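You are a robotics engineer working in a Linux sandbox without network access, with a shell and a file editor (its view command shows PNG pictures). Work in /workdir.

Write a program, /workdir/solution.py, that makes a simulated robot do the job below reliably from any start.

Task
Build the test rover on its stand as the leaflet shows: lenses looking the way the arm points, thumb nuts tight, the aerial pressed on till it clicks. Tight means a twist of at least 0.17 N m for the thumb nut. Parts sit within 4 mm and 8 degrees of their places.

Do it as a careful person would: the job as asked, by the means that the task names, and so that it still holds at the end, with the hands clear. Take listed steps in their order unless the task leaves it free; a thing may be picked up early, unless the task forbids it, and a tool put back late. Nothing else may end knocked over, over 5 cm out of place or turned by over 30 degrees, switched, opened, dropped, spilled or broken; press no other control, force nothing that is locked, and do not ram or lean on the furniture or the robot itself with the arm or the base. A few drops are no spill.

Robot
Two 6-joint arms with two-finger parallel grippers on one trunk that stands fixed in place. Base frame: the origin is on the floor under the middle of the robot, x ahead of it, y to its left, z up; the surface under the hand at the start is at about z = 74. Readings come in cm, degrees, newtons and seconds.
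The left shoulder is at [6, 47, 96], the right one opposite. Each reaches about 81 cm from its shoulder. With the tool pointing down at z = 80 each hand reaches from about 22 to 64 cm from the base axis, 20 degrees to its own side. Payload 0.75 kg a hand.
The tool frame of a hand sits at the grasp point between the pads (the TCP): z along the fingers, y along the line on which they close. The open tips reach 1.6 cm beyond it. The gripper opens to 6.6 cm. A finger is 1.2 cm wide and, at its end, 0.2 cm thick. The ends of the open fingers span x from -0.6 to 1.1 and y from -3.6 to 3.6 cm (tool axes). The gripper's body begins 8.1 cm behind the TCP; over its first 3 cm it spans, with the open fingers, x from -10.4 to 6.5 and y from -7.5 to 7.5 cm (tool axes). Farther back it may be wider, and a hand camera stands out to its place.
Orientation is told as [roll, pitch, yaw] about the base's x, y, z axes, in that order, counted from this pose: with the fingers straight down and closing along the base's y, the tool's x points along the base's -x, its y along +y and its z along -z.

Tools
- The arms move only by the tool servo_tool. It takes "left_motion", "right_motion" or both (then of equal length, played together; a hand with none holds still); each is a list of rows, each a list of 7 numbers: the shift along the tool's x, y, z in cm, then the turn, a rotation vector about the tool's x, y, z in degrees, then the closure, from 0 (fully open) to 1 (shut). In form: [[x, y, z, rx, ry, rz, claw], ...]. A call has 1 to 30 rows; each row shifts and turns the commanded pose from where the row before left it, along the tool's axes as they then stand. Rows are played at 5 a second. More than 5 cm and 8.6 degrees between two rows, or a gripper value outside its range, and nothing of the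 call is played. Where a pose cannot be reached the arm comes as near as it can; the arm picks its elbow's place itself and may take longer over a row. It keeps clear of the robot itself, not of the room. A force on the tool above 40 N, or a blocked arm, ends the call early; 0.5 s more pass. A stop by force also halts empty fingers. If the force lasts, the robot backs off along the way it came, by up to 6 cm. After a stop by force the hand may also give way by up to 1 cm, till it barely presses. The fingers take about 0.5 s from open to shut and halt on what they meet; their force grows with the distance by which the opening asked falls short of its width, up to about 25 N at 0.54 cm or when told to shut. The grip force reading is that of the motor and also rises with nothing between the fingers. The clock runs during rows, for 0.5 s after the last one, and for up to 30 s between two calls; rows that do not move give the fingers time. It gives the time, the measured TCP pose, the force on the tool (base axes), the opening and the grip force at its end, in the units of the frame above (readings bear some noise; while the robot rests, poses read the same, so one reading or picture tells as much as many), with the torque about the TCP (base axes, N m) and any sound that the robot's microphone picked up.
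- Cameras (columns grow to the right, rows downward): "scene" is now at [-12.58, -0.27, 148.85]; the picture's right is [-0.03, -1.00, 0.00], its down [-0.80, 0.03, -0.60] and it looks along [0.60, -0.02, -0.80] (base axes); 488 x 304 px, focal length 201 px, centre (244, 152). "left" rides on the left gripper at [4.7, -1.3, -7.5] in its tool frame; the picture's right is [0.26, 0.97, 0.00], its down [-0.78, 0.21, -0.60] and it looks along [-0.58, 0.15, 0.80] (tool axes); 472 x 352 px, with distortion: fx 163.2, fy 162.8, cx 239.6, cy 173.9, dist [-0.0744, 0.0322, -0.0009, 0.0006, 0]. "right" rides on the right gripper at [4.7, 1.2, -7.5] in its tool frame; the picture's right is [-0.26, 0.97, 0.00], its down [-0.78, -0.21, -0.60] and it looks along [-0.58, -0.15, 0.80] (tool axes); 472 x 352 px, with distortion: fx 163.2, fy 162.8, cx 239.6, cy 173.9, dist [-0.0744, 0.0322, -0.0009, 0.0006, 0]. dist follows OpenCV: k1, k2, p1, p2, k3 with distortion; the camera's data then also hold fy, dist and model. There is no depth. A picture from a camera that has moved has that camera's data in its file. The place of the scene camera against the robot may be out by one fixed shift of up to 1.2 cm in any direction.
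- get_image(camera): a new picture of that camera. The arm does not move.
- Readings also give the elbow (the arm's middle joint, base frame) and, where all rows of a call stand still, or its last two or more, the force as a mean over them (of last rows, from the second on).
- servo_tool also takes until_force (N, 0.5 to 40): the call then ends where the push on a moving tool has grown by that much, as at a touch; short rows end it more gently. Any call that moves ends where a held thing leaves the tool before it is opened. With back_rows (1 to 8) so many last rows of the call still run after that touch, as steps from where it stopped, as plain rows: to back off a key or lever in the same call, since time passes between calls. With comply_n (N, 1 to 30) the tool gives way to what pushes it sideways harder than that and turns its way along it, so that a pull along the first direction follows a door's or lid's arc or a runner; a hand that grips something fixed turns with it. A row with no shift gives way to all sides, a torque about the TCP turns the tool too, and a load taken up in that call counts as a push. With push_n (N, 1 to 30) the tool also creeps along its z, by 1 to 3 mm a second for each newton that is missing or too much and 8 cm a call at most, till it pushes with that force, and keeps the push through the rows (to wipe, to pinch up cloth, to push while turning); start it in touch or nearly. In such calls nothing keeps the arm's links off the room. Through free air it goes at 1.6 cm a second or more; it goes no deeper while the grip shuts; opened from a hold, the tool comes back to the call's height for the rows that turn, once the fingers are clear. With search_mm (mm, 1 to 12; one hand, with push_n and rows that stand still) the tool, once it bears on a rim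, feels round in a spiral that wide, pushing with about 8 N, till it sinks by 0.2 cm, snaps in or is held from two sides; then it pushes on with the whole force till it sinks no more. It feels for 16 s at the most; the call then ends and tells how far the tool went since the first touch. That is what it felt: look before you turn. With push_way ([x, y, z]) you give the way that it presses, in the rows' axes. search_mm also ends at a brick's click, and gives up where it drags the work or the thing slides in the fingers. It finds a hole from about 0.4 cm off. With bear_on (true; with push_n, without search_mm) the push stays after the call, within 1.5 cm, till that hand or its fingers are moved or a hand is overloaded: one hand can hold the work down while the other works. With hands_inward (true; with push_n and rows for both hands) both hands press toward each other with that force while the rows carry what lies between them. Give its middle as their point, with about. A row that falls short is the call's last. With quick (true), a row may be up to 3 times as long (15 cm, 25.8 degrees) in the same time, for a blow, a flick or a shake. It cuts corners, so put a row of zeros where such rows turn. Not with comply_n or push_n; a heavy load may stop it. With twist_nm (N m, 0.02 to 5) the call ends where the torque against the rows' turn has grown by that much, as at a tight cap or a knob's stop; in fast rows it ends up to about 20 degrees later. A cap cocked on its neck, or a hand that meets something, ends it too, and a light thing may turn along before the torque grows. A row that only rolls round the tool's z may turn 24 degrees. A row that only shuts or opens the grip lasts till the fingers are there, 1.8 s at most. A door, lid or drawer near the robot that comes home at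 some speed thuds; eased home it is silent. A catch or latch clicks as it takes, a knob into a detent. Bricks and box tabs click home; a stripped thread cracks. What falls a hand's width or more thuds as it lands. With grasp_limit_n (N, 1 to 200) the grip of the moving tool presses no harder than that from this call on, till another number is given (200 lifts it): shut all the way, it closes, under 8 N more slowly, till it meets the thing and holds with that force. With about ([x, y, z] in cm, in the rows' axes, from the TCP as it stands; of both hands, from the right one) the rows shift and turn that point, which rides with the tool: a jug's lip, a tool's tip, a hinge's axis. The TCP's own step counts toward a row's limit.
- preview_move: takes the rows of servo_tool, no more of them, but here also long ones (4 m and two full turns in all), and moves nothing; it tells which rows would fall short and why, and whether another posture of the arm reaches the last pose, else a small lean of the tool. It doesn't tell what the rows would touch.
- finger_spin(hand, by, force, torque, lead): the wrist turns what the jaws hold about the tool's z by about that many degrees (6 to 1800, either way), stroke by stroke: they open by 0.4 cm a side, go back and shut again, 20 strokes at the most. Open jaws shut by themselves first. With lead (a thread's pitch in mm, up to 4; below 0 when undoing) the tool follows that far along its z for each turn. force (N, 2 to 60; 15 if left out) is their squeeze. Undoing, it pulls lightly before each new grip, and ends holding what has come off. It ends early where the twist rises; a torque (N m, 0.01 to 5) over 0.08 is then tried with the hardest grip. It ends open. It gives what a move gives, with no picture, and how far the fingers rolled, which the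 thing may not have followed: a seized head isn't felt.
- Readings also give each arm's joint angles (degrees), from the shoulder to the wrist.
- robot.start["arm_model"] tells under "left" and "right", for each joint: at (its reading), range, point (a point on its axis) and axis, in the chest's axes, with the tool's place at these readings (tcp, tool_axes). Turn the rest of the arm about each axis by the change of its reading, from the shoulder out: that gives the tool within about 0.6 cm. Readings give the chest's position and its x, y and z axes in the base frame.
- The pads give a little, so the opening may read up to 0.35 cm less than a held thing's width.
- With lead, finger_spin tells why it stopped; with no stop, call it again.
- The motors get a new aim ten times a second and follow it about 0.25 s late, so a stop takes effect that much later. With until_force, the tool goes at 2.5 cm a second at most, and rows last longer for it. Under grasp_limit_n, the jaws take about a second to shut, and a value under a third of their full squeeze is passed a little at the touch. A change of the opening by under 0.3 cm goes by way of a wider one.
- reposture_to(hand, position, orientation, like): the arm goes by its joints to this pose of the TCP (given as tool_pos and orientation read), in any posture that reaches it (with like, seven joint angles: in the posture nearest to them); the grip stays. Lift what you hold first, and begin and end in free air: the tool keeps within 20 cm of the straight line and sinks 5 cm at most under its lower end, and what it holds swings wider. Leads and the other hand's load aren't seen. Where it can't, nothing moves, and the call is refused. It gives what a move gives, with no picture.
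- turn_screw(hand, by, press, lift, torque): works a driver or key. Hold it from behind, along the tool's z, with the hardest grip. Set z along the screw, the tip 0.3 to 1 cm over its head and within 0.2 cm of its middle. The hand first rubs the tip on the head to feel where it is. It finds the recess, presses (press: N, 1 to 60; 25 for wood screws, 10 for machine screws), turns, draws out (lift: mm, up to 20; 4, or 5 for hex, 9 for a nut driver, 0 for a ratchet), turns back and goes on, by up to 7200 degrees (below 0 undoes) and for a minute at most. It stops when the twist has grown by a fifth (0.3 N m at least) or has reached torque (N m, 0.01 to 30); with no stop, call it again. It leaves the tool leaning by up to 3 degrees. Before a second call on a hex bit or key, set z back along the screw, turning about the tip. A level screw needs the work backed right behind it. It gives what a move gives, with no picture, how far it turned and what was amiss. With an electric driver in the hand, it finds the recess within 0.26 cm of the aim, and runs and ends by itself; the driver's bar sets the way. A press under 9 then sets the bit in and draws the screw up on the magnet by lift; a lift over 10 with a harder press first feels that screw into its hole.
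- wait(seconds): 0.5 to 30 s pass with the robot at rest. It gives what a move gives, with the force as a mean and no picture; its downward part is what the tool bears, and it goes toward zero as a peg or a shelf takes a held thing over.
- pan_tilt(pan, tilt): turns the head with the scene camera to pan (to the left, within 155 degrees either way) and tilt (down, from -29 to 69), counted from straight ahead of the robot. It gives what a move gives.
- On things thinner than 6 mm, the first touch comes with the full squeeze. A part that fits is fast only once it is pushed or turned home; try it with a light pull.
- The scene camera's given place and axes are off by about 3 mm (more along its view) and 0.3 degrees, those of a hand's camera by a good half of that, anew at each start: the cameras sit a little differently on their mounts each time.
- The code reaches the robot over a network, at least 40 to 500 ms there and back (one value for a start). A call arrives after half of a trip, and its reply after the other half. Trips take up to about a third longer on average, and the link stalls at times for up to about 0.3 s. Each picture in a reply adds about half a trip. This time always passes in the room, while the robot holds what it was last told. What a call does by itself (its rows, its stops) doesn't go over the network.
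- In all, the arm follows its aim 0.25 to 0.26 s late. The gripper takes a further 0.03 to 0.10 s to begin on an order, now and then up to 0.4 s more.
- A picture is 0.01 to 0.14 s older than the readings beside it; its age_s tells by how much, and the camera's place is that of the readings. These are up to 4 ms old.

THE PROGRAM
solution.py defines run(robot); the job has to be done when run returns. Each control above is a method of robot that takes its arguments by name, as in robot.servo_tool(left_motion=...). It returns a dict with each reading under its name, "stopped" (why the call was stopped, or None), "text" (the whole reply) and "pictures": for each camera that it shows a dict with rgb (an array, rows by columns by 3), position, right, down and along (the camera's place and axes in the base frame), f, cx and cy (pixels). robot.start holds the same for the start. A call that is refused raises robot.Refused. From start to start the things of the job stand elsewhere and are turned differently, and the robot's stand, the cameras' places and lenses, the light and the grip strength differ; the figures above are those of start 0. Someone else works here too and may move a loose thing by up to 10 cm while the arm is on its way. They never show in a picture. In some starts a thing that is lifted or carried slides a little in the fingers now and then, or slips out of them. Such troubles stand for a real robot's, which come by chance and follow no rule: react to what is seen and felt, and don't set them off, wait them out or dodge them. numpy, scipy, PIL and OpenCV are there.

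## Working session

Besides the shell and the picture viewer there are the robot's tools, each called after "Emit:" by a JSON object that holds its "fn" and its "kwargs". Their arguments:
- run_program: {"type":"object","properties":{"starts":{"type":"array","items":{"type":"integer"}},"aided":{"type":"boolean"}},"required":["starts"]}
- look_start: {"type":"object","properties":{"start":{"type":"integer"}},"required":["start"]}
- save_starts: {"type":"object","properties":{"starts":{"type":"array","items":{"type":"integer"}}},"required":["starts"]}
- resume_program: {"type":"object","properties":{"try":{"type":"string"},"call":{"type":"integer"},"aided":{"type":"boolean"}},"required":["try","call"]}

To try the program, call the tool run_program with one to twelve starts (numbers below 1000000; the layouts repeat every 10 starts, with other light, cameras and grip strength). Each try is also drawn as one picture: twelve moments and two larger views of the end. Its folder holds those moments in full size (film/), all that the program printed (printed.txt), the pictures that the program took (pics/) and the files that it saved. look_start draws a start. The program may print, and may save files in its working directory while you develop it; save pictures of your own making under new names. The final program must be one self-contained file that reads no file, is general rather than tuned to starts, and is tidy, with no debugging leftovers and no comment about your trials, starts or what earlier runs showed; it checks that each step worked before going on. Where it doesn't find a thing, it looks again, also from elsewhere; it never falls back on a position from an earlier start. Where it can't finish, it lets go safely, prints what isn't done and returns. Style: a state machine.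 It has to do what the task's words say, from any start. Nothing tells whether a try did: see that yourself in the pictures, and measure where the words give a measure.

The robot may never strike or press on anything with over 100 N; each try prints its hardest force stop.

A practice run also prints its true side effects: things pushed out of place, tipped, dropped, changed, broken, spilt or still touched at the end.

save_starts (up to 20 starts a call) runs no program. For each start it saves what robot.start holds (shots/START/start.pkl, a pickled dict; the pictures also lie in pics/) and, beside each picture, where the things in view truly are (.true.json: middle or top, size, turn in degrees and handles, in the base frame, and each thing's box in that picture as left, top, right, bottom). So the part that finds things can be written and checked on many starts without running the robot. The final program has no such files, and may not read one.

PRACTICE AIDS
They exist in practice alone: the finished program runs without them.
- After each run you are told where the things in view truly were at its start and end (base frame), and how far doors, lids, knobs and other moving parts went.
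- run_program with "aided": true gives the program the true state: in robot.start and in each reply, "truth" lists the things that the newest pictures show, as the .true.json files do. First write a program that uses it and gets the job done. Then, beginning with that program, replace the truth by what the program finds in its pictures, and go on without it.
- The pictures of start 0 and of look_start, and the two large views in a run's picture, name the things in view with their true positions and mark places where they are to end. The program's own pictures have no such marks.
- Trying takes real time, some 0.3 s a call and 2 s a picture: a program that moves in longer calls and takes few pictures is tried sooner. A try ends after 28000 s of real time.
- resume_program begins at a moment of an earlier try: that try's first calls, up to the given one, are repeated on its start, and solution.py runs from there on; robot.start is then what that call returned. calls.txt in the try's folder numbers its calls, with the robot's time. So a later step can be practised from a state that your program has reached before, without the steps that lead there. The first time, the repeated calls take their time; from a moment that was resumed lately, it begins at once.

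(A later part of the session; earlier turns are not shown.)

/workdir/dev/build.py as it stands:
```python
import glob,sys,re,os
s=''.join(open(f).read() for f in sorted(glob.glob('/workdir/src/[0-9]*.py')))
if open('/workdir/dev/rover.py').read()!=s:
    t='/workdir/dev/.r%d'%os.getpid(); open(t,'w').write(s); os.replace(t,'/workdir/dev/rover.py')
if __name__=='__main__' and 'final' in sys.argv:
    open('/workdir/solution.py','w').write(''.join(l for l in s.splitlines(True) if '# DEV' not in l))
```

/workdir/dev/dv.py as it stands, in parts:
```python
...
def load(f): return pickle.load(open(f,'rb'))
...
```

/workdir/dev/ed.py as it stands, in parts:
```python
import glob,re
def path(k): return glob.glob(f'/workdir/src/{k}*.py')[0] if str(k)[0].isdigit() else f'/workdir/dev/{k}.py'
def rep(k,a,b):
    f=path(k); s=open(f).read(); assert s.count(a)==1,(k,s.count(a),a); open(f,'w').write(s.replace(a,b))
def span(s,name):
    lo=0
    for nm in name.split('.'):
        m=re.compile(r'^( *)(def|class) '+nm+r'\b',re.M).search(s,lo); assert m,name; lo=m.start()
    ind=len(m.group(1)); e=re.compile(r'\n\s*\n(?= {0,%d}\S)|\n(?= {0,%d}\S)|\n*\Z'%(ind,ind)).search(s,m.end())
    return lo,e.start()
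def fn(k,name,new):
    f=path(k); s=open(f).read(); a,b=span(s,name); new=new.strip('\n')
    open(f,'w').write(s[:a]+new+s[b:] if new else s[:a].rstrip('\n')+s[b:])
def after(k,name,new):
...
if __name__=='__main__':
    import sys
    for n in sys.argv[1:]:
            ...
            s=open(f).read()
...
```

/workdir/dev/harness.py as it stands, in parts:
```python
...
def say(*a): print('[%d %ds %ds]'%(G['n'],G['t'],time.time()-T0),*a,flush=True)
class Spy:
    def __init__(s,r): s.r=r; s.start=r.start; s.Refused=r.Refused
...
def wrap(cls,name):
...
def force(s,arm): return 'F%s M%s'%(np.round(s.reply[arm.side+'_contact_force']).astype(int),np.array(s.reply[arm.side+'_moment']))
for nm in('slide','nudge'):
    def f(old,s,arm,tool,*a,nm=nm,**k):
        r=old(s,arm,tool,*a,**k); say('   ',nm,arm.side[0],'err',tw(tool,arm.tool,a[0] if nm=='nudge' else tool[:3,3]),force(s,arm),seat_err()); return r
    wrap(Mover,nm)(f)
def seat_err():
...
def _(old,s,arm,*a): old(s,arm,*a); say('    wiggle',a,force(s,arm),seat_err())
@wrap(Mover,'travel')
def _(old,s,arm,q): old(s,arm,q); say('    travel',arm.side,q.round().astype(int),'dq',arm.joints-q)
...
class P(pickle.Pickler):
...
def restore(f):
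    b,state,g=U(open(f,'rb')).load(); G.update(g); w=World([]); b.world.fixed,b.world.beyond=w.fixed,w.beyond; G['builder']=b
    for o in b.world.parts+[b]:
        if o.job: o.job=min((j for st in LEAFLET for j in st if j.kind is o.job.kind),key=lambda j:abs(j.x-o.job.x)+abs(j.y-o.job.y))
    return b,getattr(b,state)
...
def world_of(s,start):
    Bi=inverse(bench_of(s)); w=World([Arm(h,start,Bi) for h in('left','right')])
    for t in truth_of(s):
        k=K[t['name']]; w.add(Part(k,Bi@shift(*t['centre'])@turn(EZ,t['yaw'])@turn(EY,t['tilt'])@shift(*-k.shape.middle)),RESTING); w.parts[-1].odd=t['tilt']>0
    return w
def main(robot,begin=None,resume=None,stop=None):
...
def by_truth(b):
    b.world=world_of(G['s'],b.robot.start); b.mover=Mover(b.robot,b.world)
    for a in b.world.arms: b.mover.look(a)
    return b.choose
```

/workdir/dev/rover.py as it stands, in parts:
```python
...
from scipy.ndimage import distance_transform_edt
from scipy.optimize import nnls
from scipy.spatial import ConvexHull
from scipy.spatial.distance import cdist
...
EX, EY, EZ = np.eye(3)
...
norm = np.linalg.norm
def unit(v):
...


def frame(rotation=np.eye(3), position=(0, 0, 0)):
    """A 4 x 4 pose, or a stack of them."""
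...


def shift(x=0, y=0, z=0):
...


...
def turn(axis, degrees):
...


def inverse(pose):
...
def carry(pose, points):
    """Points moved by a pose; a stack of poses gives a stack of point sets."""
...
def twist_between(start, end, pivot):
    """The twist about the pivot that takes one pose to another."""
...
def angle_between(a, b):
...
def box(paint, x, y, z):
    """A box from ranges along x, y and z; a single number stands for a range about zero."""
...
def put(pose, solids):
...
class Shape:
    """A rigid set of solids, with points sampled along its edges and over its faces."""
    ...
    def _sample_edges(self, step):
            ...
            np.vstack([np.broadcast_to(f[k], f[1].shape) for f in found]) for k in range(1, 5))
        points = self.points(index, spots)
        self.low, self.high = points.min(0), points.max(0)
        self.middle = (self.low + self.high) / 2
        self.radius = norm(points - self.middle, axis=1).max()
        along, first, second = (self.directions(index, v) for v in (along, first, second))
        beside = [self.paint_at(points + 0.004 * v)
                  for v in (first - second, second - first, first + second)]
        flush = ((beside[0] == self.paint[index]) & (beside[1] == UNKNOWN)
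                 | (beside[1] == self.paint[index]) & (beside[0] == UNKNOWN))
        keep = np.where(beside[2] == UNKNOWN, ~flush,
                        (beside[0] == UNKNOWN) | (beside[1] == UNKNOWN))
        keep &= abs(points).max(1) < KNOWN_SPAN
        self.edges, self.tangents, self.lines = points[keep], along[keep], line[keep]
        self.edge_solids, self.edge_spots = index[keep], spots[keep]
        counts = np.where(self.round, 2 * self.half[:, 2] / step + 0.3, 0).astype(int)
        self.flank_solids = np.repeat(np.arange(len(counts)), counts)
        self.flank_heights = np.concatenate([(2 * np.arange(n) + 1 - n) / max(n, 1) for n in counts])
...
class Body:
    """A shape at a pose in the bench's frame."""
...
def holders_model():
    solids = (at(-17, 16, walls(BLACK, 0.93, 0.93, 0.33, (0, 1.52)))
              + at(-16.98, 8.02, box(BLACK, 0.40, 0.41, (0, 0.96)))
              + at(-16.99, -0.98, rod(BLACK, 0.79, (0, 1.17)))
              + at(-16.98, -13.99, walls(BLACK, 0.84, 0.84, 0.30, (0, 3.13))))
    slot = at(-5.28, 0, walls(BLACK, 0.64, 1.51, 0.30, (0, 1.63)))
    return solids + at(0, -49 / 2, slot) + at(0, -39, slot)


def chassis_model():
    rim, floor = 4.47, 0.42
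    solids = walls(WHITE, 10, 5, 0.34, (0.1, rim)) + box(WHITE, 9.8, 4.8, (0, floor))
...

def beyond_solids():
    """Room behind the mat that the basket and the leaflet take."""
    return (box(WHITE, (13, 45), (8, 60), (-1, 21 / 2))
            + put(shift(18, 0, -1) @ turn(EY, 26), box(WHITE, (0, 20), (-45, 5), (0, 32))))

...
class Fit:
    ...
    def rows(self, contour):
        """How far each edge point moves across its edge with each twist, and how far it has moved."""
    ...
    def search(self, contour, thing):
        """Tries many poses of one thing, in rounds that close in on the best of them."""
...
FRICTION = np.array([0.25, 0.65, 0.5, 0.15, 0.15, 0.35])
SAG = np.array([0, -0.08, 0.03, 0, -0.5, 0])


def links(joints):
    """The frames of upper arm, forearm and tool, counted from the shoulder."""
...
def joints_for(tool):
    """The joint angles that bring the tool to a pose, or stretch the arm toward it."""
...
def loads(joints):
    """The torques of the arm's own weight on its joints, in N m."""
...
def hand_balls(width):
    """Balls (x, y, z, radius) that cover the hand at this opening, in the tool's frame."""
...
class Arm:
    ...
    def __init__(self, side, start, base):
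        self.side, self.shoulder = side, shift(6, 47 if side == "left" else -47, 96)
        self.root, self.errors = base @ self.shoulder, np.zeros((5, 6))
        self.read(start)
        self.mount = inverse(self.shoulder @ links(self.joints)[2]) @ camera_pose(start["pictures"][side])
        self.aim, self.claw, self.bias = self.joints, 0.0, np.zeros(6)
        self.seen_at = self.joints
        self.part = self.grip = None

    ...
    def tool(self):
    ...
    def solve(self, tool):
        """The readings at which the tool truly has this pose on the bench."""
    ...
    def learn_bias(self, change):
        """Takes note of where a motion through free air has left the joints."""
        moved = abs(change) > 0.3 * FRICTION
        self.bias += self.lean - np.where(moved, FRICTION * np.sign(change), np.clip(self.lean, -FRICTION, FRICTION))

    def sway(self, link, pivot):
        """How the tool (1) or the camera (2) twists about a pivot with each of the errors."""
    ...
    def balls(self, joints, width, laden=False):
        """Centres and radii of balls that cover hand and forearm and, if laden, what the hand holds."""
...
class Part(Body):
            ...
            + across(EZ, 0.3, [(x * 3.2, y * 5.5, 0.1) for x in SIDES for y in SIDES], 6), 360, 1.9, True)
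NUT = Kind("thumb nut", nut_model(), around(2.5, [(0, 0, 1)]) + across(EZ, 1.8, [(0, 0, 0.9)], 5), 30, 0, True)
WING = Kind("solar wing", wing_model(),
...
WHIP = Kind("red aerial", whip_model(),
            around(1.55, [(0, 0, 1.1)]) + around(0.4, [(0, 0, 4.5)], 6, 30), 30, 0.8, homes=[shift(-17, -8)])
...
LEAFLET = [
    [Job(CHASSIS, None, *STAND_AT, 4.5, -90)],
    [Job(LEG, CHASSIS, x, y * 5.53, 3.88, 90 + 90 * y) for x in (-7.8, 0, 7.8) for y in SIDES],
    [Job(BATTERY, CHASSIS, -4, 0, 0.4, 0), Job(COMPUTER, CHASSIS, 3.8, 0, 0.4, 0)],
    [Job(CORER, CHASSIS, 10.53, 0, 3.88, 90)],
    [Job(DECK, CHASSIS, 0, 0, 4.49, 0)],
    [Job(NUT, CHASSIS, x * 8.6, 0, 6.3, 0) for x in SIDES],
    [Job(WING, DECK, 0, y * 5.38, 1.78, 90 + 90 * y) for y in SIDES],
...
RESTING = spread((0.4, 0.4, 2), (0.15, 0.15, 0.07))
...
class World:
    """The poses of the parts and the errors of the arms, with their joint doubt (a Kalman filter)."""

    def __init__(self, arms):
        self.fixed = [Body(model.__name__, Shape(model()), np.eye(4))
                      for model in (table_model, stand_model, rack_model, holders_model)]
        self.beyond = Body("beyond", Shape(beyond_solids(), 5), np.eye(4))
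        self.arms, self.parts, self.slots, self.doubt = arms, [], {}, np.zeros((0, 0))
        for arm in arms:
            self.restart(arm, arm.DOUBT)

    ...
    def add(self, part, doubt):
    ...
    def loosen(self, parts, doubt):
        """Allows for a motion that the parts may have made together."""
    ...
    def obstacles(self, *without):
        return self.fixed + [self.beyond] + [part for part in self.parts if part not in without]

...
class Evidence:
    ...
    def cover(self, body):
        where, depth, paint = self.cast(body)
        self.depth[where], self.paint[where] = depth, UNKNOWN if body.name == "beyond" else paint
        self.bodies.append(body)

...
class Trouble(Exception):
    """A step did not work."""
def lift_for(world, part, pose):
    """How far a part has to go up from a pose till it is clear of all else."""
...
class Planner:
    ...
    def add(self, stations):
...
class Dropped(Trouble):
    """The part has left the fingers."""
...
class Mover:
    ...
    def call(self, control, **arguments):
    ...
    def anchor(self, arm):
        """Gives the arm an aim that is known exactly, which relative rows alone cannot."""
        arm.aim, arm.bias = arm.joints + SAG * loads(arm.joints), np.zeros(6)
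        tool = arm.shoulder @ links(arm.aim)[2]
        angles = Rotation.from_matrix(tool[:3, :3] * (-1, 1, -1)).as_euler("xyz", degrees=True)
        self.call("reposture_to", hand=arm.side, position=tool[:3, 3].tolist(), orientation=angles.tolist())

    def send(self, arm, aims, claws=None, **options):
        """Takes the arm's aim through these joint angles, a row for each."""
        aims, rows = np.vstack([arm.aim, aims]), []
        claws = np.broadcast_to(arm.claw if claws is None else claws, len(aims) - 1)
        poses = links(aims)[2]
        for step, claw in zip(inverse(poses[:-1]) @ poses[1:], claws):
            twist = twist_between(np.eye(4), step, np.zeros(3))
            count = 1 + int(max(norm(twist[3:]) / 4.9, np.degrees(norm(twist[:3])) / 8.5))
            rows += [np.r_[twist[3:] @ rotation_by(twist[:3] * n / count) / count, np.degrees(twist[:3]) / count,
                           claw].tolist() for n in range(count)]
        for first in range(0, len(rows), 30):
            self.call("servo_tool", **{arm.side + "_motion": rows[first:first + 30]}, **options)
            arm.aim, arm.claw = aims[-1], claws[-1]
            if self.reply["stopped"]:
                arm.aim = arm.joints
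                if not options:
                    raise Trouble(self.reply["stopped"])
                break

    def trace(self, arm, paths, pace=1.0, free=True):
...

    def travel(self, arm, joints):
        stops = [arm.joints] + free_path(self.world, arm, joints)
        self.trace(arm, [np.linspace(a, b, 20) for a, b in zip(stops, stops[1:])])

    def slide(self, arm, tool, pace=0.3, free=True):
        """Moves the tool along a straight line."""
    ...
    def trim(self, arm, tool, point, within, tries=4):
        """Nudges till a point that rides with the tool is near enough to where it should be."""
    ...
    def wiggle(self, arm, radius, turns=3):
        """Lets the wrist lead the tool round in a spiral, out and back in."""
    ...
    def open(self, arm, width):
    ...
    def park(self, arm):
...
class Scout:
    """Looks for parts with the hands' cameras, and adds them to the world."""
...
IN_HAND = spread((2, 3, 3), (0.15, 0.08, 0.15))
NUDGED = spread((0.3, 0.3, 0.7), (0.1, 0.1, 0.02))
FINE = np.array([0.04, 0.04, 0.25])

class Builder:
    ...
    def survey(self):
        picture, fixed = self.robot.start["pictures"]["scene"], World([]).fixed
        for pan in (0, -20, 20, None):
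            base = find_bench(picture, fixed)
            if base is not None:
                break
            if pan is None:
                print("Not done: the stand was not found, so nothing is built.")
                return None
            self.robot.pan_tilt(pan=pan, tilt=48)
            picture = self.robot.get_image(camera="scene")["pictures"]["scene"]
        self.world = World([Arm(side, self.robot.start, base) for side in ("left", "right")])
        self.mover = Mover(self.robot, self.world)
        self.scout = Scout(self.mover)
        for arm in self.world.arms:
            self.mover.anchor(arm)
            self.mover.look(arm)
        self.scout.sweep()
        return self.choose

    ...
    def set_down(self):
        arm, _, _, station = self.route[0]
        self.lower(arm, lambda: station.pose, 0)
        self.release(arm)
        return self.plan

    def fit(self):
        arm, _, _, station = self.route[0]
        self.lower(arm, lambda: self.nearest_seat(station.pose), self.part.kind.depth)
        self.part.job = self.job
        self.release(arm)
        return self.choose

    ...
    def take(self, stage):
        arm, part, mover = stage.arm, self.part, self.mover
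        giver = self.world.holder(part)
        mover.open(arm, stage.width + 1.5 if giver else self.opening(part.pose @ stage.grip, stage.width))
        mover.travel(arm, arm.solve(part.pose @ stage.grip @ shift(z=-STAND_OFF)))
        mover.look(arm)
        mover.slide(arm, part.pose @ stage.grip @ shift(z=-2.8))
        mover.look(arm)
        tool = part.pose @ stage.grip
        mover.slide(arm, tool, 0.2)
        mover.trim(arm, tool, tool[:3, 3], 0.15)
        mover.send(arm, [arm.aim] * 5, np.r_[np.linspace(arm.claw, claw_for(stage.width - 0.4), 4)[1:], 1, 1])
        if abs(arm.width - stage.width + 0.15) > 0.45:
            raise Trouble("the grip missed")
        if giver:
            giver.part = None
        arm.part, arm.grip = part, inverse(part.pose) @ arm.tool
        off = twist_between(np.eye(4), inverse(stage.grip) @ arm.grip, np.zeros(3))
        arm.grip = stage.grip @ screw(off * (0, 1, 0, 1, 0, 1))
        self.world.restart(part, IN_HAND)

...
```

```bash
cd /workdir; grep -n "out of reach" runs/01[4-9]*/printed.txt | cut -c1-260 | sed 's/out of reach, approached as far as the arm can//' | head -14; sed -n 1,6p runs/019_start11/calls.txt | cut -c1-200
```

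```text
runs/015_start1/printed.txt:234:[207 316s 383s] TEXT ["right hand : row 25 (row 25: the arm would meet the robot's body; short by 0.6 cm and 3.0 degrees)"]
runs/019_start11/printed.txt:70:[105 203s 282s] TEXT ["left hand : row 17 (row 17: the arm would meet the robot's body; short by 1.6 cm and 7.0 degrees)"]
runs/019_start11/printed.txt:74:[108 212s 293s] TEXT ["left hand : row 19 (row 19: the arm would meet the robot's body; short by 1.3 cm and 6.0 degrees)"]
runs/019_start11/printed.txt:75:[109 213s 294s] TEXT ["left hand : row 1 (row 1: the arm would meet the robot's body; short by 1.8 cm and 6.0 degrees)"]
runs/019_start11/printed.txt:132:[165 348s 452s] TEXT ["right hand : row 10 (row 10: the arm would meet the robot's body; short by 1.7 cm and 6.0 degrees)"]
runs/019_start11/printed.txt:133:[166 349s 454s] TEXT ["right hand : row 1 (row 1: the arm would meet the robot's body; short by 2.9 cm and 8.0 degrees)"]
runs/019_start11/printed.txt:137:[168 351s 457s] TEXT ["right hand : row 1 (row 1: the arm would meet the robot's body; short by 1.2 cm and 3.0 degrees)"]
runs/019_start11/printed.txt:141:[171 356s 464s] TEXT ['right hand : row 7 (row 7: joint 5 at its end (1 is at the shoulder); short by 3.2 cm and 6.0 degrees)']
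runs/019_start11/printed.txt:142:[172 358s 466s] TEXT ['right hand : row 3 (row 3: joint 5 at its end (1 is at the shoulder); short by 1.0 cm and 2.0 degrees)']
runs/019_start11/printed.txt:148:[180 377s 488s] TEXT ['right hand : row 1 (row 1: joint 5 at its end (1 is at the shoulder); short by 1.1 cm and 3.0 degrees)']
runs/019_start11/printed.txt:149:[181 378s 489s] TEXT ['right hand : row 1 (row 1: joint 5 at its end (1 is at the shoulder); short by 3.2 cm and 4.0 degrees)']
runs/019_start11/printed.txt:153:[185 385s 497s] TEXT ['right hand : row 1 (row 1: joint 5 at its end (1 is at the shoulder); short by 1.3 cm and 3.0 degrees)']
runs/019_start11/printed.txt:154:[186 387s 499s] TEXT ['right hand : row 7 (row 7: joint 2 at its end (1 is at the shoulder); short by 0.8 cm and 1.0 degrees)']
runs/019_start11/printed.txt:160:[192 396s 507s] TEXT ['right hand : row 1 (row 1: joint 2 at its end (1 is at the shoulder); short by 2.2 cm and 2.0 degrees)']
1 1.4 s reposture_to
2 1.7 s get_image
3 3.1 s reposture_to
4 3.5 s get_image
5 7.4 s servo_tool
6 9.5 s servo_tool
```

```bash
cd /workdir; cat > solution.py <<'EOF'
import sys; sys.path.insert(0,'/workdir/dev')
from harness import *
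def test(b):
    by_truth(b); w,m=b.world,b.mover; log=[]
    for a in w.arms: m.anchor(a)
    for a in w.arms: m.park(a)
    a=w.arms[1]; R=np.random.default_rng(1); r=b.robot.r
    while len(log)<350:
        q=R.uniform((-10,-30,40,-130,10,-160),(95,66,150,130,120,160))
        if a.balls(q,6.6)[0][:,2].min()<0: continue
        path=np.linspace(a.aim,q,31); P=links(path)[2]; rows=[]
        for st in inverse(P[:-1])@P[1:]:
            t=twist_between(np.eye(4),st,np.zeros(3)); rows.append(np.r_[t[3:],np.degrees(t[:3]),0].tolist())
        t=time.time(); x=r.preview_move(right_motion=rows); log.append((path,x['text']))
        if len(log)<3: print(time.time()-t,list(x),x['text'])
    pickle.dump(log,open('prev.pkl','wb')); m.call('wait',seconds=.5); say('done')
    return lambda:None
def run(robot): main(robot,test)
EOF
```

```text
(no output)
```

Emit:
{"fn": "run_program", "kwargs": {"starts": [0]}}

```text
start 0: the program ran to its end; ended at 59 s after 357 calls; force stops 0; side effects: none; picture: runs/020_start0/film.png
truly, at the start (base frame, cm): rover chassis middle [41.9, 15.0, 78.1], turned -90.0 degrees; wheel leg middle [66.8, 22.6, 79.9], turned -7.0 degrees; wheel leg middle [56.8, 15.7, 80.4], turned -90.0 degrees; wheel leg middle [50.5, 5.3, 78.9], turned -174.0 degrees; wheel leg middle [53.5, 33.0, 78.8], turned -22.0 degrees; wheel leg middle [63.2, 15.7, 80.4], turned 90.0 degrees; wheel leg middle [63.2, 7.7, 80.4], turned 90.0 degrees; rover battery middle [44.5, -26.9, 76.5], turned -56.0 degrees; rover computer middle [38.3, -52.0, 76.5], turned 82.0 degrees; rover deck middle [60.5, -50.3, 76.3], turned -90.0 degrees; solar wing middle [47.3, -40.8, 76.7], turned -90.0 degrees; solar wing middle [47.3, -55.3, 76.7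], turned -90.0 degrees; camera mast middle [39.0, -0.3, 80.8], turned -90.0 degrees; camera head middle [34.1, -10.0, 76.7], turned 167.0 degrees; dish aerial middle [32.3, -20.4, 76.3], turned -112.0 degrees; coring arm middle [35.8, -32.2, 75.9], turned 116.0 degrees
truly, at the end (base frame, cm): rover chassis middle [41.9, 15.0, 78.1], turned -90.0 degrees; wheel leg middle [66.8, 22.6, 79.9], turned -7.0 degrees; wheel leg middle [56.8, 15.7, 80.4], turned -90.0 degrees; wheel leg middle [50.5, 5.3, 78.9], turned -174.0 degrees; wheel leg middle [53.5, 33.0, 78.8], turned -22.0 degrees; wheel leg middle [63.2, 15.7, 80.4], turned 90.0 degrees; wheel leg middle [63.2, 7.7, 80.4], turned 90.0 degrees; rover battery middle [44.5, -26.9, 76.5], turned -56.0 degrees; rover computer middle [38.3, -52.0, 76.5], turned 82.0 degrees; rover deck middle [60.5, -50.3, 76.3], turned -90.0 degrees; solar wing middle [47.3, -40.8, 76.7], turned -90.0 degrees; solar wing middle [47.3, -55.3, 76.7], turned -90.0 degrees; camera mast middle [39.0, -0.3, 80.8], turned -90.0 degrees; camera head middle [34.1, -10.0, 76.7], turned 167.0 degrees; dish aerial middle [32.3, -20.4, 76.3], turned -112.0 degrees; coring arm middle [35.8, -32.2, 75.9], turned 116.0 degrees
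```

```bash
cd /workdir; cut -c1-300 runs/020_start0/printed.txt | sed -n 5,12p; cat > /tmp/t.py <<'EOF'
from see import *
import re
log=load('/workdir/runs/020_start0/prev.pkl'); print(Counter(re.sub(r'[-\d.]+(, [-\d.]+)*','N',t)[:150] for p,t in log).most_common(8))
EOF
dev/py /tmp/t.py
```

```text
0.13088083267211914 ['stopped', 'text', 'every row is in reach', 'pictures'] every row is in reach
0.1335461139678955 ['stopped', 'text', 'every row is in reach', 'pictures'] every row is in reach
[7 58s 65s] done
[7 58s 65s] END cpu 3
                                                                                                                                                                                                                                                                                                            
[('every row is in reach', 324), ("right hand would fall short: row N (row N: the arm would meet the robot's body; short by N cm and N degrees; no clear posture reaches the last pose fr", 26)]
```

```bash
cd /workdir; cat > /tmp/t.py <<'EOF'
from see import *
import re
log=load('/workdir/runs/020_start0/prev.pkl'); S=shift(6,-47,96); hb=hand_balls(6.6)
def balls(q,S=S):
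    u,f,t=links(q); return np.concatenate([carry(S@t,hb[:,:3]),carry(S@f,FOREARM_BALLS[:,:3])],-2),np.r_[hb[:,3],FOREARM_BALLS[:,3]]
ok=[];bad=[]
for p,t in log:
    m=re.search(r'row (\d+)',t)
    if m:
        n=int(m[1]); bad.append(p[n]); ok+=list(p[:n-1])
    else: ok+=list(p)
ok=np.array(ok); bad=np.array(bad)
for q in bad[:26:2]: print(q.round(),(S@links(q)[2])[:3,3].round(),'wrist',balls(q)[0][-7].round())
B,r=balls(ok); print('ok min x',(B[...,0]-r)[abs(B[...,1])<25].min())
for x0,y0 in[(0,0),(-5,0),(6,0)]:
  print(np.sort((np.hypot(B[...,0]-x0,B[...,1])-r).min(1))[:5],np.sort((np.hypot(balls(bad)[0][...,0]-x0,balls(bad)[0][...,1])-r).min(1)).round())
pickle.dump((ok,bad),open('/tmp/okbad.pkl','wb'))
EOF
dev/py /tmp/t.py
```

```text
[ 72.  34. 106. -50.  97. -68.] [ 29. -23.  88.] wrist [18. -8. 95.]
[ 38.  44. 110.  16. 105. -92.] [ 18. -31.  83.] wrist [ 36. -23.  86.]
[ 81.  -5. 147. -28.  66. -98.] [ 16. -34.  86.] wrist [  9. -25. 103.]
[  74.   48.   82.   51.  104. -102.] [ 2. -6. 86.] wrist [19.  0. 93.]
[  74.   33.  107.  -63.   23. -149.] [26. -1. 79.] wrist [17. -8. 95.]
[ 70.  15. 145. 102.  59. -23.] [  1. -12.  87.] wrist [ 14. -25.  95.]
[ 71.  11. 145.  98.  49. -45.] [  2. -13.  86.] wrist [ 14. -24.  97.]
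[ 71.  35. 103.  28. 105. -42.] [  6. -20.  87.] wrist [20. -7. 94.]
[ 73.  59.  58. 100.  29.  29.] [18. 25. 86.] wrist [22.  6. 93.]
[ 14.  23. 139. -31.  77.  22.] [ 20. -54.  83.] wrist [ 32. -41.  93.]
[ 30.  32. 127.  -0. 110.  69.] [ 16. -41.  90.] wrist [ 34. -31.  90.]
[  94.   29.  108. -116.   17.  -63.] [ 8.  8. 85.] wrist [ 3. -7. 97.]
[ 74.  12. 130. -23.  52. -94.] [ 19. -23.  82.] wrist [ 14. -18. 100.]
ok min x -16.84727861980552
[-2.12 -1.36 -1.22 -1.16 -1.08] [-2.  1.  3.  4.  5.  8.  8.  9.  9. 11. 12. 14. 16. 16. 19. 20. 22. 23. 28. 31. 32. 33. 33. 37. 45. 52.]
[-1.55 -0.32  0.62  1.    1.26] [ 3.  4.  5.  6.  9. 10. 11. 11. 12. 13. 17. 19. 20. 21. 21. 24. 24. 25. 33. 34. 36. 36. 36. 40. 47. 55.]
[-2.79 -2.68 -2.67 -2.39 -2.38] [-2. -1. -1. -1.  4.  5.  6.  7.  9.  9. 10. 10. 11. 11. 15. 15. 21. 22. 24. 27. 28. 31. 31. 34. 42. 49.]
```

```bash
cd /workdir; cat > /tmp/t.py <<'EOF'
from see import *
S=shift(6,-47,96); hb=hand_balls(6.6)
def balls(q,S=S):
    u,f,t=links(q); return np.concatenate([carry(S@t,hb[:,:3]),carry(S@f,FOREARM_BALLS[:,:3])],-2),np.r_[hb[:,3],FOREARM_BALLS[:,3]]
ok,bad=load('/tmp/okbad.pkl'); B,r=balls(ok); C,_=balls(bad); res=[]
def d(P,x0,z0):
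    a,b=P[...,0]-x0,P[...,2]-z0; return (np.hypot(np.maximum(a,0),np.maximum(b,0))+np.minimum(np.maximum(a,b),0)-r).min(1)
for x0 in range(0,30):
    for z0 in range(76,100):
        g=d(C,x0,z0); res.append(((d(B,x0,z0)<g.max()).sum(),round(g.std(),1),x0,z0,g.max().round(1)))
res.sort(); print(res[:5]); _,_,x0,z0,_=min(res,key=lambda r:r[1]); print(x0,z0,d(C,x0,z0).round(1),np.sort(d(B,x0,z0))[:60:3].round(1))
EOF
dev/py /tmp/t.py | sed 's/np\.[a-z0-9]*//g'
```

```text
[((20), (1.1), 18, 86, (-0.7)), ((20), (1.1), 19, 87, (-1.7)), ((21), (1.1), 20, 88, (-2.7)), ((21), (1.1), 21, 89, (-3.7)), ((21), (1.1), 22, 90, (-4.7))]
18 84 [-1.7 -2.1 -1.7 -2.1 -1.  -1.7 -1.6 -1.  -2.6 -2.2 -1.  -1.6 -1.7 -1.3 -0.7 -1.3 -1.   1.3 -1.2 -1.1  1.1 -1.1 -1.6 -0.8 -1.  -1.3] [-1.6 -0.4  0.2  0.5  0.7  0.7  0.8  1.   1.1  1.3  1.4  1.5  1.7  1.8  2.   2.1  2.1  2.1  2.2  2.3]
```

```bash
cd /workdir/dev; cat > /tmp/e.py <<'EOF'
from ed import *
rep(10,"from scipy.optimize import nnls\n","")
fn(30,'beyond_solids','''
def keep_out(base):
    """The room that the basket, the leaflet and the robot's own platform take."""
    return (box(UNKNOWN, (13, 45), (8, 60), (-1, 10.5))
            + put(shift(18, 0, -1) @ turn(EY, 26), box(UNKNOWN, (0, 20), (-45, 5), (0, 32)))
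            + put(base, box(UNKNOWN, (-10, 18), 60, (70, 85.3))))
''')
rep(30,"    return solids\n\n\n\ndef keep","    return solids\n\n\ndef keep")
rep(60,"def __init__(self, arms):","def __init__(self, arms, base=np.eye(4)):")
rep(60,'Body("beyond", Shape(beyond_solids(), 5), np.eye(4))','[Body("beyond", Shape([solid], 5), np.eye(4)) for solid in keep_out(base)]')
rep(60,"[self.beyond]","self.beyond")
rep(65,'depth, UNKNOWN if body.name == "beyond" else paint','depth, paint')
rep(20,"""        flush = ((beside[0] == self.paint[index]) & (beside[1] == UNKNOWN)
                 | (beside[1] == self.paint[index]) & (beside[0] == UNKNOWN))""","""        flush = ((np.maximum(*beside[:2]) == self.paint[index]) & (np.minimum(*beside[:2]) == UNKNOWN)
                 & (beside[0] != beside[1]))""")
rep(80,'for side in ("left", "right")])','for side in ("left", "right")], base)')
rep('harness',"for h in('left','right')])","for h in('left','right')],Bi)")
rep('harness',"w=World([]); b.world","w=World([],b.world.arms[0].root@inverse(b.world.arms[0].shoulder)); b.world")
rep('harness',"    for a in b.world.arms: b.mover.look(a)","    b.scout=Scout(b.mover)\n    for a in b.world.arms: b.mover.anchor(a); b.mover.look(a)")
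rep(50,"SAG = np","STIFFNESS = np.array([1.2, 3, 3, 0.85, 1, 0.25])\nSAG = np")
rep(50,"STIFFNESS = np.array([1.2, 3, 3, 0.85, 1, 0.25])\nSAG = np.array([0, -0.08, 0.03, 0, -0.5, 0])","SAG = np.array([0, -0.08, 0.03, 0, -0.5, 0])\n# A joint pulls with so many N m for each degree that it is off its aim.\nSTIFFNESS = np.array([1.2, 3, 3, 0.85, 1, 0.25])")
rep(50,"""        self.bias += self.lean - np.where(moved, FRICTION * np.sign(change), np.clip(self.lean, -FRICTION, FRICTION))""",
"""        expected = np.where(moved, FRICTION * np.sign(change), np.clip(self.lean, -FRICTION, FRICTION))
        self.bias = np.clip(self.bias + self.lean - expected, -1.2, 1.2)""")
rep(75,"""            if self.reply["stopped"]:
                arm.aim = arm.joints
                if not options:
                    raise Trouble(self.reply["stopped"])
                break
""","""            if self.reply["stopped"] or "out of reach" in self.reply["text"]:
                arm.aim, arm.adrift = arm.joints, True
                if "left the tool" in self.reply["text"]:
                    raise Dropped("it fell from the fingers")
                raise Trouble(self.reply["stopped"] or "out of reach")
""")
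rep(75,"arm.aim, arm.bias = arm.joints + SAG * loads(arm.joints), np.zeros(6)","arm.aim, arm.bias, arm.adrift = arm.joints + SAG * loads(arm.joints), np.zeros(6), False")
rep(50,"        self.seen_at = self.joints\n","        self.seen_at, self.adrift = self.joints, True\n")
rep(75,"""    def travel(self, arm, joints):
""","""    def travel(self, arm, joints):
        if arm.adrift:
            self.anchor(arm)
""")
fn(75,'Mover.nudge','''
    def glide(self, arm, steps):
        """Shifts the arm's aim by these steps on the bench, without turning it."""
        offsets = np.cumsum(steps, axis=0) @ arm.root[:3, :3]
        self.send(arm, joints_for(frame(position=offsets) @ links(arm.aim)[2]))
''')
fn(75,'Mover.trim','''
    def settle(self, arm, tool, point, back, within, tries=4):
        """Brings a point that rides with the tool to its place.

        Friction stops the joints alike only if they come the same way, so each correction backs
        off and makes the same stroke again.
        """
        outward = unit((point - arm.root[:3, 3]) * (1, 1, 0))
        detour = 2.2 * back - 0.65 * outward + 0.85 * np.cross(EZ, outward)
        for _ in range(tries):
            error = -twist_between(tool, arm.tool, point)[3:]
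            if norm(error / within) < 1:
                break
            self.glide(arm, np.vstack([detour + np.clip(error, -1.2, 1.2), np.outer((0, -0.45, -0.35, -0.2), detour)]))

    def press(self, arm, point, newtons):
        """Leans straight down on a point with this much more force."""
        torques = -newtons / 100 * np.degrees(arm.sway(1, point)[5, :6])
        self.send(arm, np.linspace(arm.aim, arm.aim + torques / STIFFNESS, 3 + int(abs(newtons) / 4))[1:])
''')
rep(80,"""        mover.slide(arm, tool, 0.2)
        mover.trim(arm, tool, tool[:3, 3], 0.15)
""","""        mover.slide(arm, tool, 0.2, free=False)
        mover.settle(arm, tool, tool[:3, 3], -tool[:3, 2], 0.2, 2)
""")
rep(80,"FINE = np.array([0.04, 0.04, 0.25])","FINE = np.array([0.05, 0.05, 0.25])")
fn(80,'Builder.lower','''
    def lower(self, arm, target, depth, force):
        """Brings the held part over its target, which may move with each picture, and down into it."""
        part, mover = self.part, self.mover

        def tool_at(height):
            return shift(z=height) @ target() @ arm.grip

        def height():
            return (part.pose - target())[2, 3]

        def look():
            self.world.loosen([part], IN_HAND / 4)
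            self.world.loosen(self.fitted, NUDGED)
            mover.look(arm)

        mover.travel(arm, arm.solve(tool_at(max(lift_for(self.world, part, target()), depth + 2.5))))
        for _ in range(3):
            look()
            mover.slide(arm, tool_at(depth + 1))
            mover.look(arm)
            if angle_between(arm.tool, tool_at(0)) > 2:
                mover.slide(arm, tool_at(depth + 1))
            mover.settle(arm, tool_at(depth + 0.4), target()[:3, 3], EZ, FINE)
            mover.glide(arm, [(depth - 0.7 - height()) / 3 * EZ] * 3)
            if depth and height() > depth - 0.35:
                mover.wiggle(arm, 0.3)
            if not depth or height() < depth - 0.3:
                mover.glide(arm, [-(height() + 0.2) / 3 * EZ] * 3)
                mover.press(arm, target()[:3, 3], force)
                if height() > 0.2:
                    mover.wiggle(arm, 0.4)
                look()
                if height() < 0.25:
                    return
            mover.slide(arm, tool_at(depth + 2.5), free=False)
        raise Trouble("it does not go in")
''')
rep(80,"lambda: station.pose, 0)","lambda: station.pose, 0, 0)")
rep(80,"self.part.kind.depth)","self.part.kind.depth, 2)")
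rep(55,"(0, 0, 0.9)], 5), 30, 0, True)","(0, 0, 0.9)], 5), 30, 0.6, True)")
rep(55,"x * 8.6, 0, 6.3, 0","x * 8.6, 0, 5.7, 0")
rep('harness',"for nm in('slide','nudge'):","for nm in('slide','settle'):")
rep('harness',"if nm=='nudge'","if nm=='settle'")
rep('harness',"@wrap(Mover,'travel')","""@wrap(Mover,'glide')
def _(old,s,arm,st): old(s,arm,st); say('     glide',np.sum(st,0),force(s,arm),seat_err())
@wrap(Mover,'press')
def _(old,s,arm,p,n): old(s,arm,p,n); say('    press',n,force(s,arm),seat_err())
@wrap(Mover,'travel')""")
EOF
./py /tmp/e.py; ./py build.py; cat > ../solution.py <<'EOF'
import sys; sys.path.insert(0,'/workdir/dev')
from harness import *
def test(b):
    by_truth(b); LEAFLET[:]=[LEAFLET[i] for i in((0,4) if G['s']==0 else (0,2,3,4,6,7,8))]
    b.world.add(Part(WHIP,WHIP.homes[0]),RESTING)
    return b.choose
def run(robot): main(robot,test)
EOF
```

```text
(no output)
```

Emit:
{"fn": "run_program", "kwargs": {"starts": [0,7], "aided": true}}

```text
start 0: the program ran to its end; ended at 73 s after 45 calls; force stops 0; side effects: rover chassis is still touched; picture: runs/021_start0/film.png
truly, at the start (base frame, cm): rover chassis middle [41.9, 15.0, 78.1], turned -90.0 degrees; wheel leg middle [66.8, 22.6, 79.9], turned -7.0 degrees; wheel leg middle [56.8, 15.7, 80.4], turned -90.0 degrees; wheel leg middle [50.5, 5.3, 78.9], turned -174.0 degrees; wheel leg middle [53.5, 33.0, 78.8], turned -22.0 degrees; wheel leg middle [63.2, 15.7, 80.4], turned 90.0 degrees; wheel leg middle [63.2, 7.7, 80.4], turned 90.0 degrees; rover battery middle [44.5, -26.9, 76.5], turned -56.0 degrees; rover computer middle [38.3, -52.0, 76.5], turned 82.0 degrees; rover deck middle [60.5, -50.3, 76.3], turned -90.0 degrees; solar wing middle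 [47.3, -40.8, 76.7], turned -90.0 degrees; solar wing middle [47.3, -55.3, 76.7], turned -90.0 degrees; camera mast middle [39.0, -0.3, 80.8], turned -90.0 degrees; camera head middle [34.1, -10.0, 76.7], turned 167.0 degrees; dish aerial middle [32.3, -20.4, 76.3], turned -112.0 degrees; coring arm middle [35.8, -32.2, 75.9], turned 116.0 degrees
truly, at the end (base frame, cm): rover chassis middle [55.5, -17.5, 85.7], turned -90.0 degrees; wheel leg middle [66.8, 22.6, 79.9], turned -7.0 degrees; wheel leg middle [56.8, 15.7, 80.4], turned -90.0 degrees; wheel leg middle [46.8, 4.7, 77.4], turned 13.0 degrees; wheel leg middle [53.5, 33.0, 78.8], turned -22.0 degrees; wheel leg middle [63.2, 15.7, 80.4], turned 90.0 degrees; wheel leg middle [63.2, 7.7, 80.4], turned 90.0 degrees; rover battery middle [44.5, -26.9, 76.5], turned -56.0 degrees; rover computer middle [38.3, -52.0, 76.5], turned 82.0 degrees; rover deck middle [60.5, -50.3, 76.3], turned -90.0 degrees; solar wing middle [47.3, -40.8, 76.7], turned -90.0 degrees; solar wing middle [47.3, -55.3, 76.7], turned -90.0 degrees; camera mast middle [39.0, -0.3, 80.8], turned -90.0 degrees; camera head middle [34.1, -10.0, 76.7], turned 167.0 degrees; dish aerial middle [32.3, -20.4, 76.3], turned -112.0 degrees; coring arm middle [35.8, -32.2, 75.9], turned 117.0 degrees

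start 7: the program ran to its end; ended at 138 s after 89 calls; force stops 1, the hardest at 46 N; side effects: rover arm is still touched; picture: runs/021_start7/film.png
truly, at the start (base frame, cm): rover chassis middle [39.5, 19.6, 78.1], turned -129.0 degrees; wheel leg middle [56.8, 23.7, 80.4], turned -90.0 degrees; wheel leg middle [56.8, 15.7, 80.4], turned -90.0 degrees; wheel leg middle [47.6, -0.3, 79.8], turned 13.0 degrees; wheel leg middle [63.2, 23.7, 80.4], turned 90.0 degrees; wheel leg middle [63.2, 15.7, 80.4], turned 90.0 degrees; wheel leg middle [63.2, 7.7, 80.4], turned 90.0 degrees; rover battery middle [34.0, -64.1, 76.2], turned 79.0 degrees; rover computer middle [37.4, -41.1, 76.5], turned -13.0 degrees; rover deck middle [60.5, -50.3, 76.3], turned -90.0 degrees; solar wing middle [47.3, -40.8, 76.7], turned -90.0 degrees; solar wing middle [45.3, -59.5, 76.1], turned 68.0 degrees; camera mast middle [39.0, -0.3, 80.8], turned -90.0 degrees; camera head middle [35.8, -7.6, 76.7], turned 64.0 degrees; dish aerial middle [33.3, -17.3, 76.3], turned 40.0 degrees; coring arm middle [42.6, -20.7, 75.9], turned 95.0 degrees
truly, at the end (base frame, cm): rover chassis middle [55.6, -17.4, 82.6], turned -90.0 degrees; wheel leg middle [56.8, 23.7, 80.4], turned -90.0 degrees; wheel leg middle [56.8, 15.7, 80.4], turned -90.0 degrees; wheel leg middle [56.1, 1.6, 77.4], turned -164.0 degrees; wheel leg middle [63.2, 23.7, 80.4], turned 90.0 degrees; wheel leg middle [63.2, 15.7, 80.4], turned 90.0 degrees; wheel leg middle [63.2, 7.7, 80.4], turned 90.0 degrees; rover battery middle [55.7, -12.7, 81.4], turned 90.0 degrees; rover deck middle [60.5, -50.3, 76.3], turned -90.0 degrees; solar wing middle [47.3, -40.8, 76.7], turned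 -90.0 degrees; solar wing middle [45.3, -59.5, 76.1], turned 68.0 degrees; camera mast middle [39.0, -0.3, 80.8], turned -90.0 degrees; camera head middle [35.8, -7.6, 76.7], turned 64.0 degrees; dish aerial middle [33.3, -17.3, 76.3], turned 40.0 degrees; coring arm middle [42.7, -20.2, 75.9], turned 104.0 degrees; thumb nut middle [57.4, 31.5, 74.9], turned 62.0 degrees
```

```bash
cd /workdir/dev; ./lg 021s0 8 34 150; tail -3 ../runs/021_start0/printed.txt | cut -c1-100; ./lg 021s7 80 90 150
```

```text
8 look 3 right .89 cam .8 1.02 .92/459 moved [.2 -.1 0. .01 .01 -.05] est-true [.02 .05 .14] yaw -90/-90 tilt 0/0
9 slide r err [-.4 .3 .1 -.16 -.15 -.02] F[-6 -12 1] M[-.01 .06 -.07] 
10 look 4 right .90 cam .2 .05 .95/467 moved [.1 -0. 0. 0. -0. -.01] est-true [.02 .05 .13] yaw -90/-90 tilt 0/0
11 slide r err [0. -.3 .3 .1 -.05 .04] F[-4 -12 3] M[.02 .09 -.12] 
11 settle r err [0. -.3 .3 .1 -.05 .04] F[-4 -12 3] M[.02 .09 -.12] 
13 slide r err [-1.9 .8 .1 -.08 -.44 -1.86] F[0 1 -7] M[-.28 -.02 -.02] 
14 look 5 right .83 cam .1 .09 .96/379 moved [-2.1 -.2 -.2 -.23 -.34 -.44] est-true [.09 .04 .05] yaw -90/-90 tilt 4/4
14 PLAN chassis (-.44, -.48)
14 route 1.0 (0.0s) [('right', .3, 'SEAT', 'tilt 30')]
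14 FIT chassis (-.44, -.48)
15 travel right [31 24 101 -32 31 -132] dq [.13 -.26 -.16 -.57 -.09 .26]
16 look 6 right .79 cam .5 .84 .90/395 moved [0. -.4 -.1 -.72 -.19 .11] est-true [-.07 -.01 .17] yaw -90/-90 tilt 1/1
17 slide r err [.2 -.3 .1 -.04 .05 -.01] F[-5 -3 -1] M[-.41 .14 -.02] seat[.2 -.3 .1 -.05 .06 2.15]
18 look 7 right .79 cam .2 .06 .90/350 moved [.1 .1 -0. .01 -.01 -.02] est-true [-0. -0. .1] yaw -90/-90 tilt 0/0
19 glide [-.16 .03 -.67] F[-5 -3 -1] M[-.37 .13 -.06] seat[.2 .2 .1 -.23 .13 1.58]
20 glide [.23 -.14 -.08] F[-6 -3 -2] M[-.44 .17 .03] seat[.2 .3 0. -.02 -.08 1.41]
21 glide [.03 .07 .09] F[-6 -2 0] M[-.4 .15 -.02] seat[.2 .3 0. .1 -.01 1.51]
22 glide [-.09 0. -.01] F[-4 -2 -1] M[-.42 .17 -.01] seat[.4 0. .1 .17 .05 1.76]
22 settle r err [.4 0. .1 .17 .07 .26] F[-4 -2 -1] M[-.42 .17 -.01] seat[.4 0. .1 .17 .05 1.76]
23 glide [0. 0. -1.36] F[-2 -1 1] M[-.29 -.03 .01] seat[.8 -.8 -0. .57 .19 1.12]
24 wiggle (0.3,) F[-2 -2 1] M[-.08 -.23 -.06] seat[1.1 -.9 -.5 .74 .07 .96]
25 slide r err [.1 .7 -.4 .08 -.23 -.36] F[0 -1 -7] M[-.27 .01 0.] seat[.1 .7 -.4 .15 -.25 3.21]
26 look 8 right .80 cam .1 .04 .91/359 moved [.4 -1. -0. -.03 -.01 .08] est-true [-.03 -.05 .08] yaw -90/-90 tilt 1/0
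27 slide r err [.1 .3 -.8 -.02 -.2 -.04] F[0 -1 0] M[-.4 .17 .03] seat[.1 .3 -.8 .1 -.24 2.06]
28 look 9 right .80 cam .1 .01 .91/353 moved [-0. 0. -0. 0. .01 -.01] est-true [-.04 -.07 .11] yaw -91/-91 tilt 0/0
29 glide [-.28 .32 -.58] F[-6 -3 0] M[-.37 .12 -.02] seat[-.6 .9 -.1 -.86 .32 1.11]
30 glide [.9 -.29 .4] F[-6 -4 -1] M[-.41 .2 -.02] seat[-.6 1. 0. -.09 .11 1.3]
31 glide [.14 -.08 .2] F[-5 -4 -2] M[-.41 .15 .01] seat[-.5 .9 .1 .07 -.01 1.63]
32 glide [-.02 .04 -.13] F[-7 -4 -1] M[-.37 .18 .03] seat[-.5 1. .2 .16 .08 1.36]
32 settle r err [-.5 1. .2 .11 .05 -.14] F[-7 -4 -1] M[-.37 .18 .03] seat[-.5 1. .2 .16 .08 1.36]
33 glide [0. 0. -.96] F[-3 -1 1] M[-.22 0. .04] seat[-.1 .1 -.1 .62 .23 1.12]
34 wiggle (0.3,) F[0 1 0] M[-.32 .06 .01] seat[-.2 -0. -.1 .7 .14 1.02]

[45 72s 84s] END cpu 3
                                                                                                    
80 slide r err [-.2 -.2 -.3 .15 -.01 -.07] F[0 1 -3] M[-.05 -.08 0.] seat[-.5 -.3 .6 .1 .02 .12]
81 look 23 right .84 cam .1 .05 .97/59 moved [.8 -1.5 -.2 .02 .01 .18] est-true [.09 .06 .28] yaw -90/-90 tilt 1/0
81 SEATED? computer [.2 -1.8 .1 .14 .06 .29]
81 CHOOSE computer (3.8, 0)
81 PLAN coring arm (10.53, 0)
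81 route 28.0 (0.8s) [('right', 2.85, 'AIR', 'tilt 90'), ('left', 1.8, 'AIR', 'tilt 84'), ('right', 1.8, 'SEAT', 'tilt 30')]
81 PICK coring arm (10.53, 0)
83 travel right [38 28 95 2 54 31] dq [-.12 -.34 .39 .45 -.19 -.38]
84 look 24 right .75 cam .1 .08 .18/125 moved [0. 0. -0. -.01 0. -.01] est-true [-.02 .48 -.13] yaw 111/99 tilt 90/90
85 slide r err [0. .1 .2 .12 -.06 -.05] F[-1 -2 2] M[-.01 .09 .09] 
86 look 25 right .70 cam .1 .02 .15/133 moved [0. -0. -0. 0. 0. 0.] est-true [-.02 .48 -.13] yaw 106/99 tilt 90/90
87 slide r err [.6 -1. -.4 .44 .16 1.53] F[-4 -4 22] M[-.67 .36 -.06] 
88 glide [-.44 -.16 -1.2] F[-12 -9 37] M[-1.03 .42 -.19] 
89 STOPPED stopped in row 5 (right hand): the force on the tool passed its limit at 46 N (the readings are from after the stop); the commanded pose is
89 END cpu 8
```

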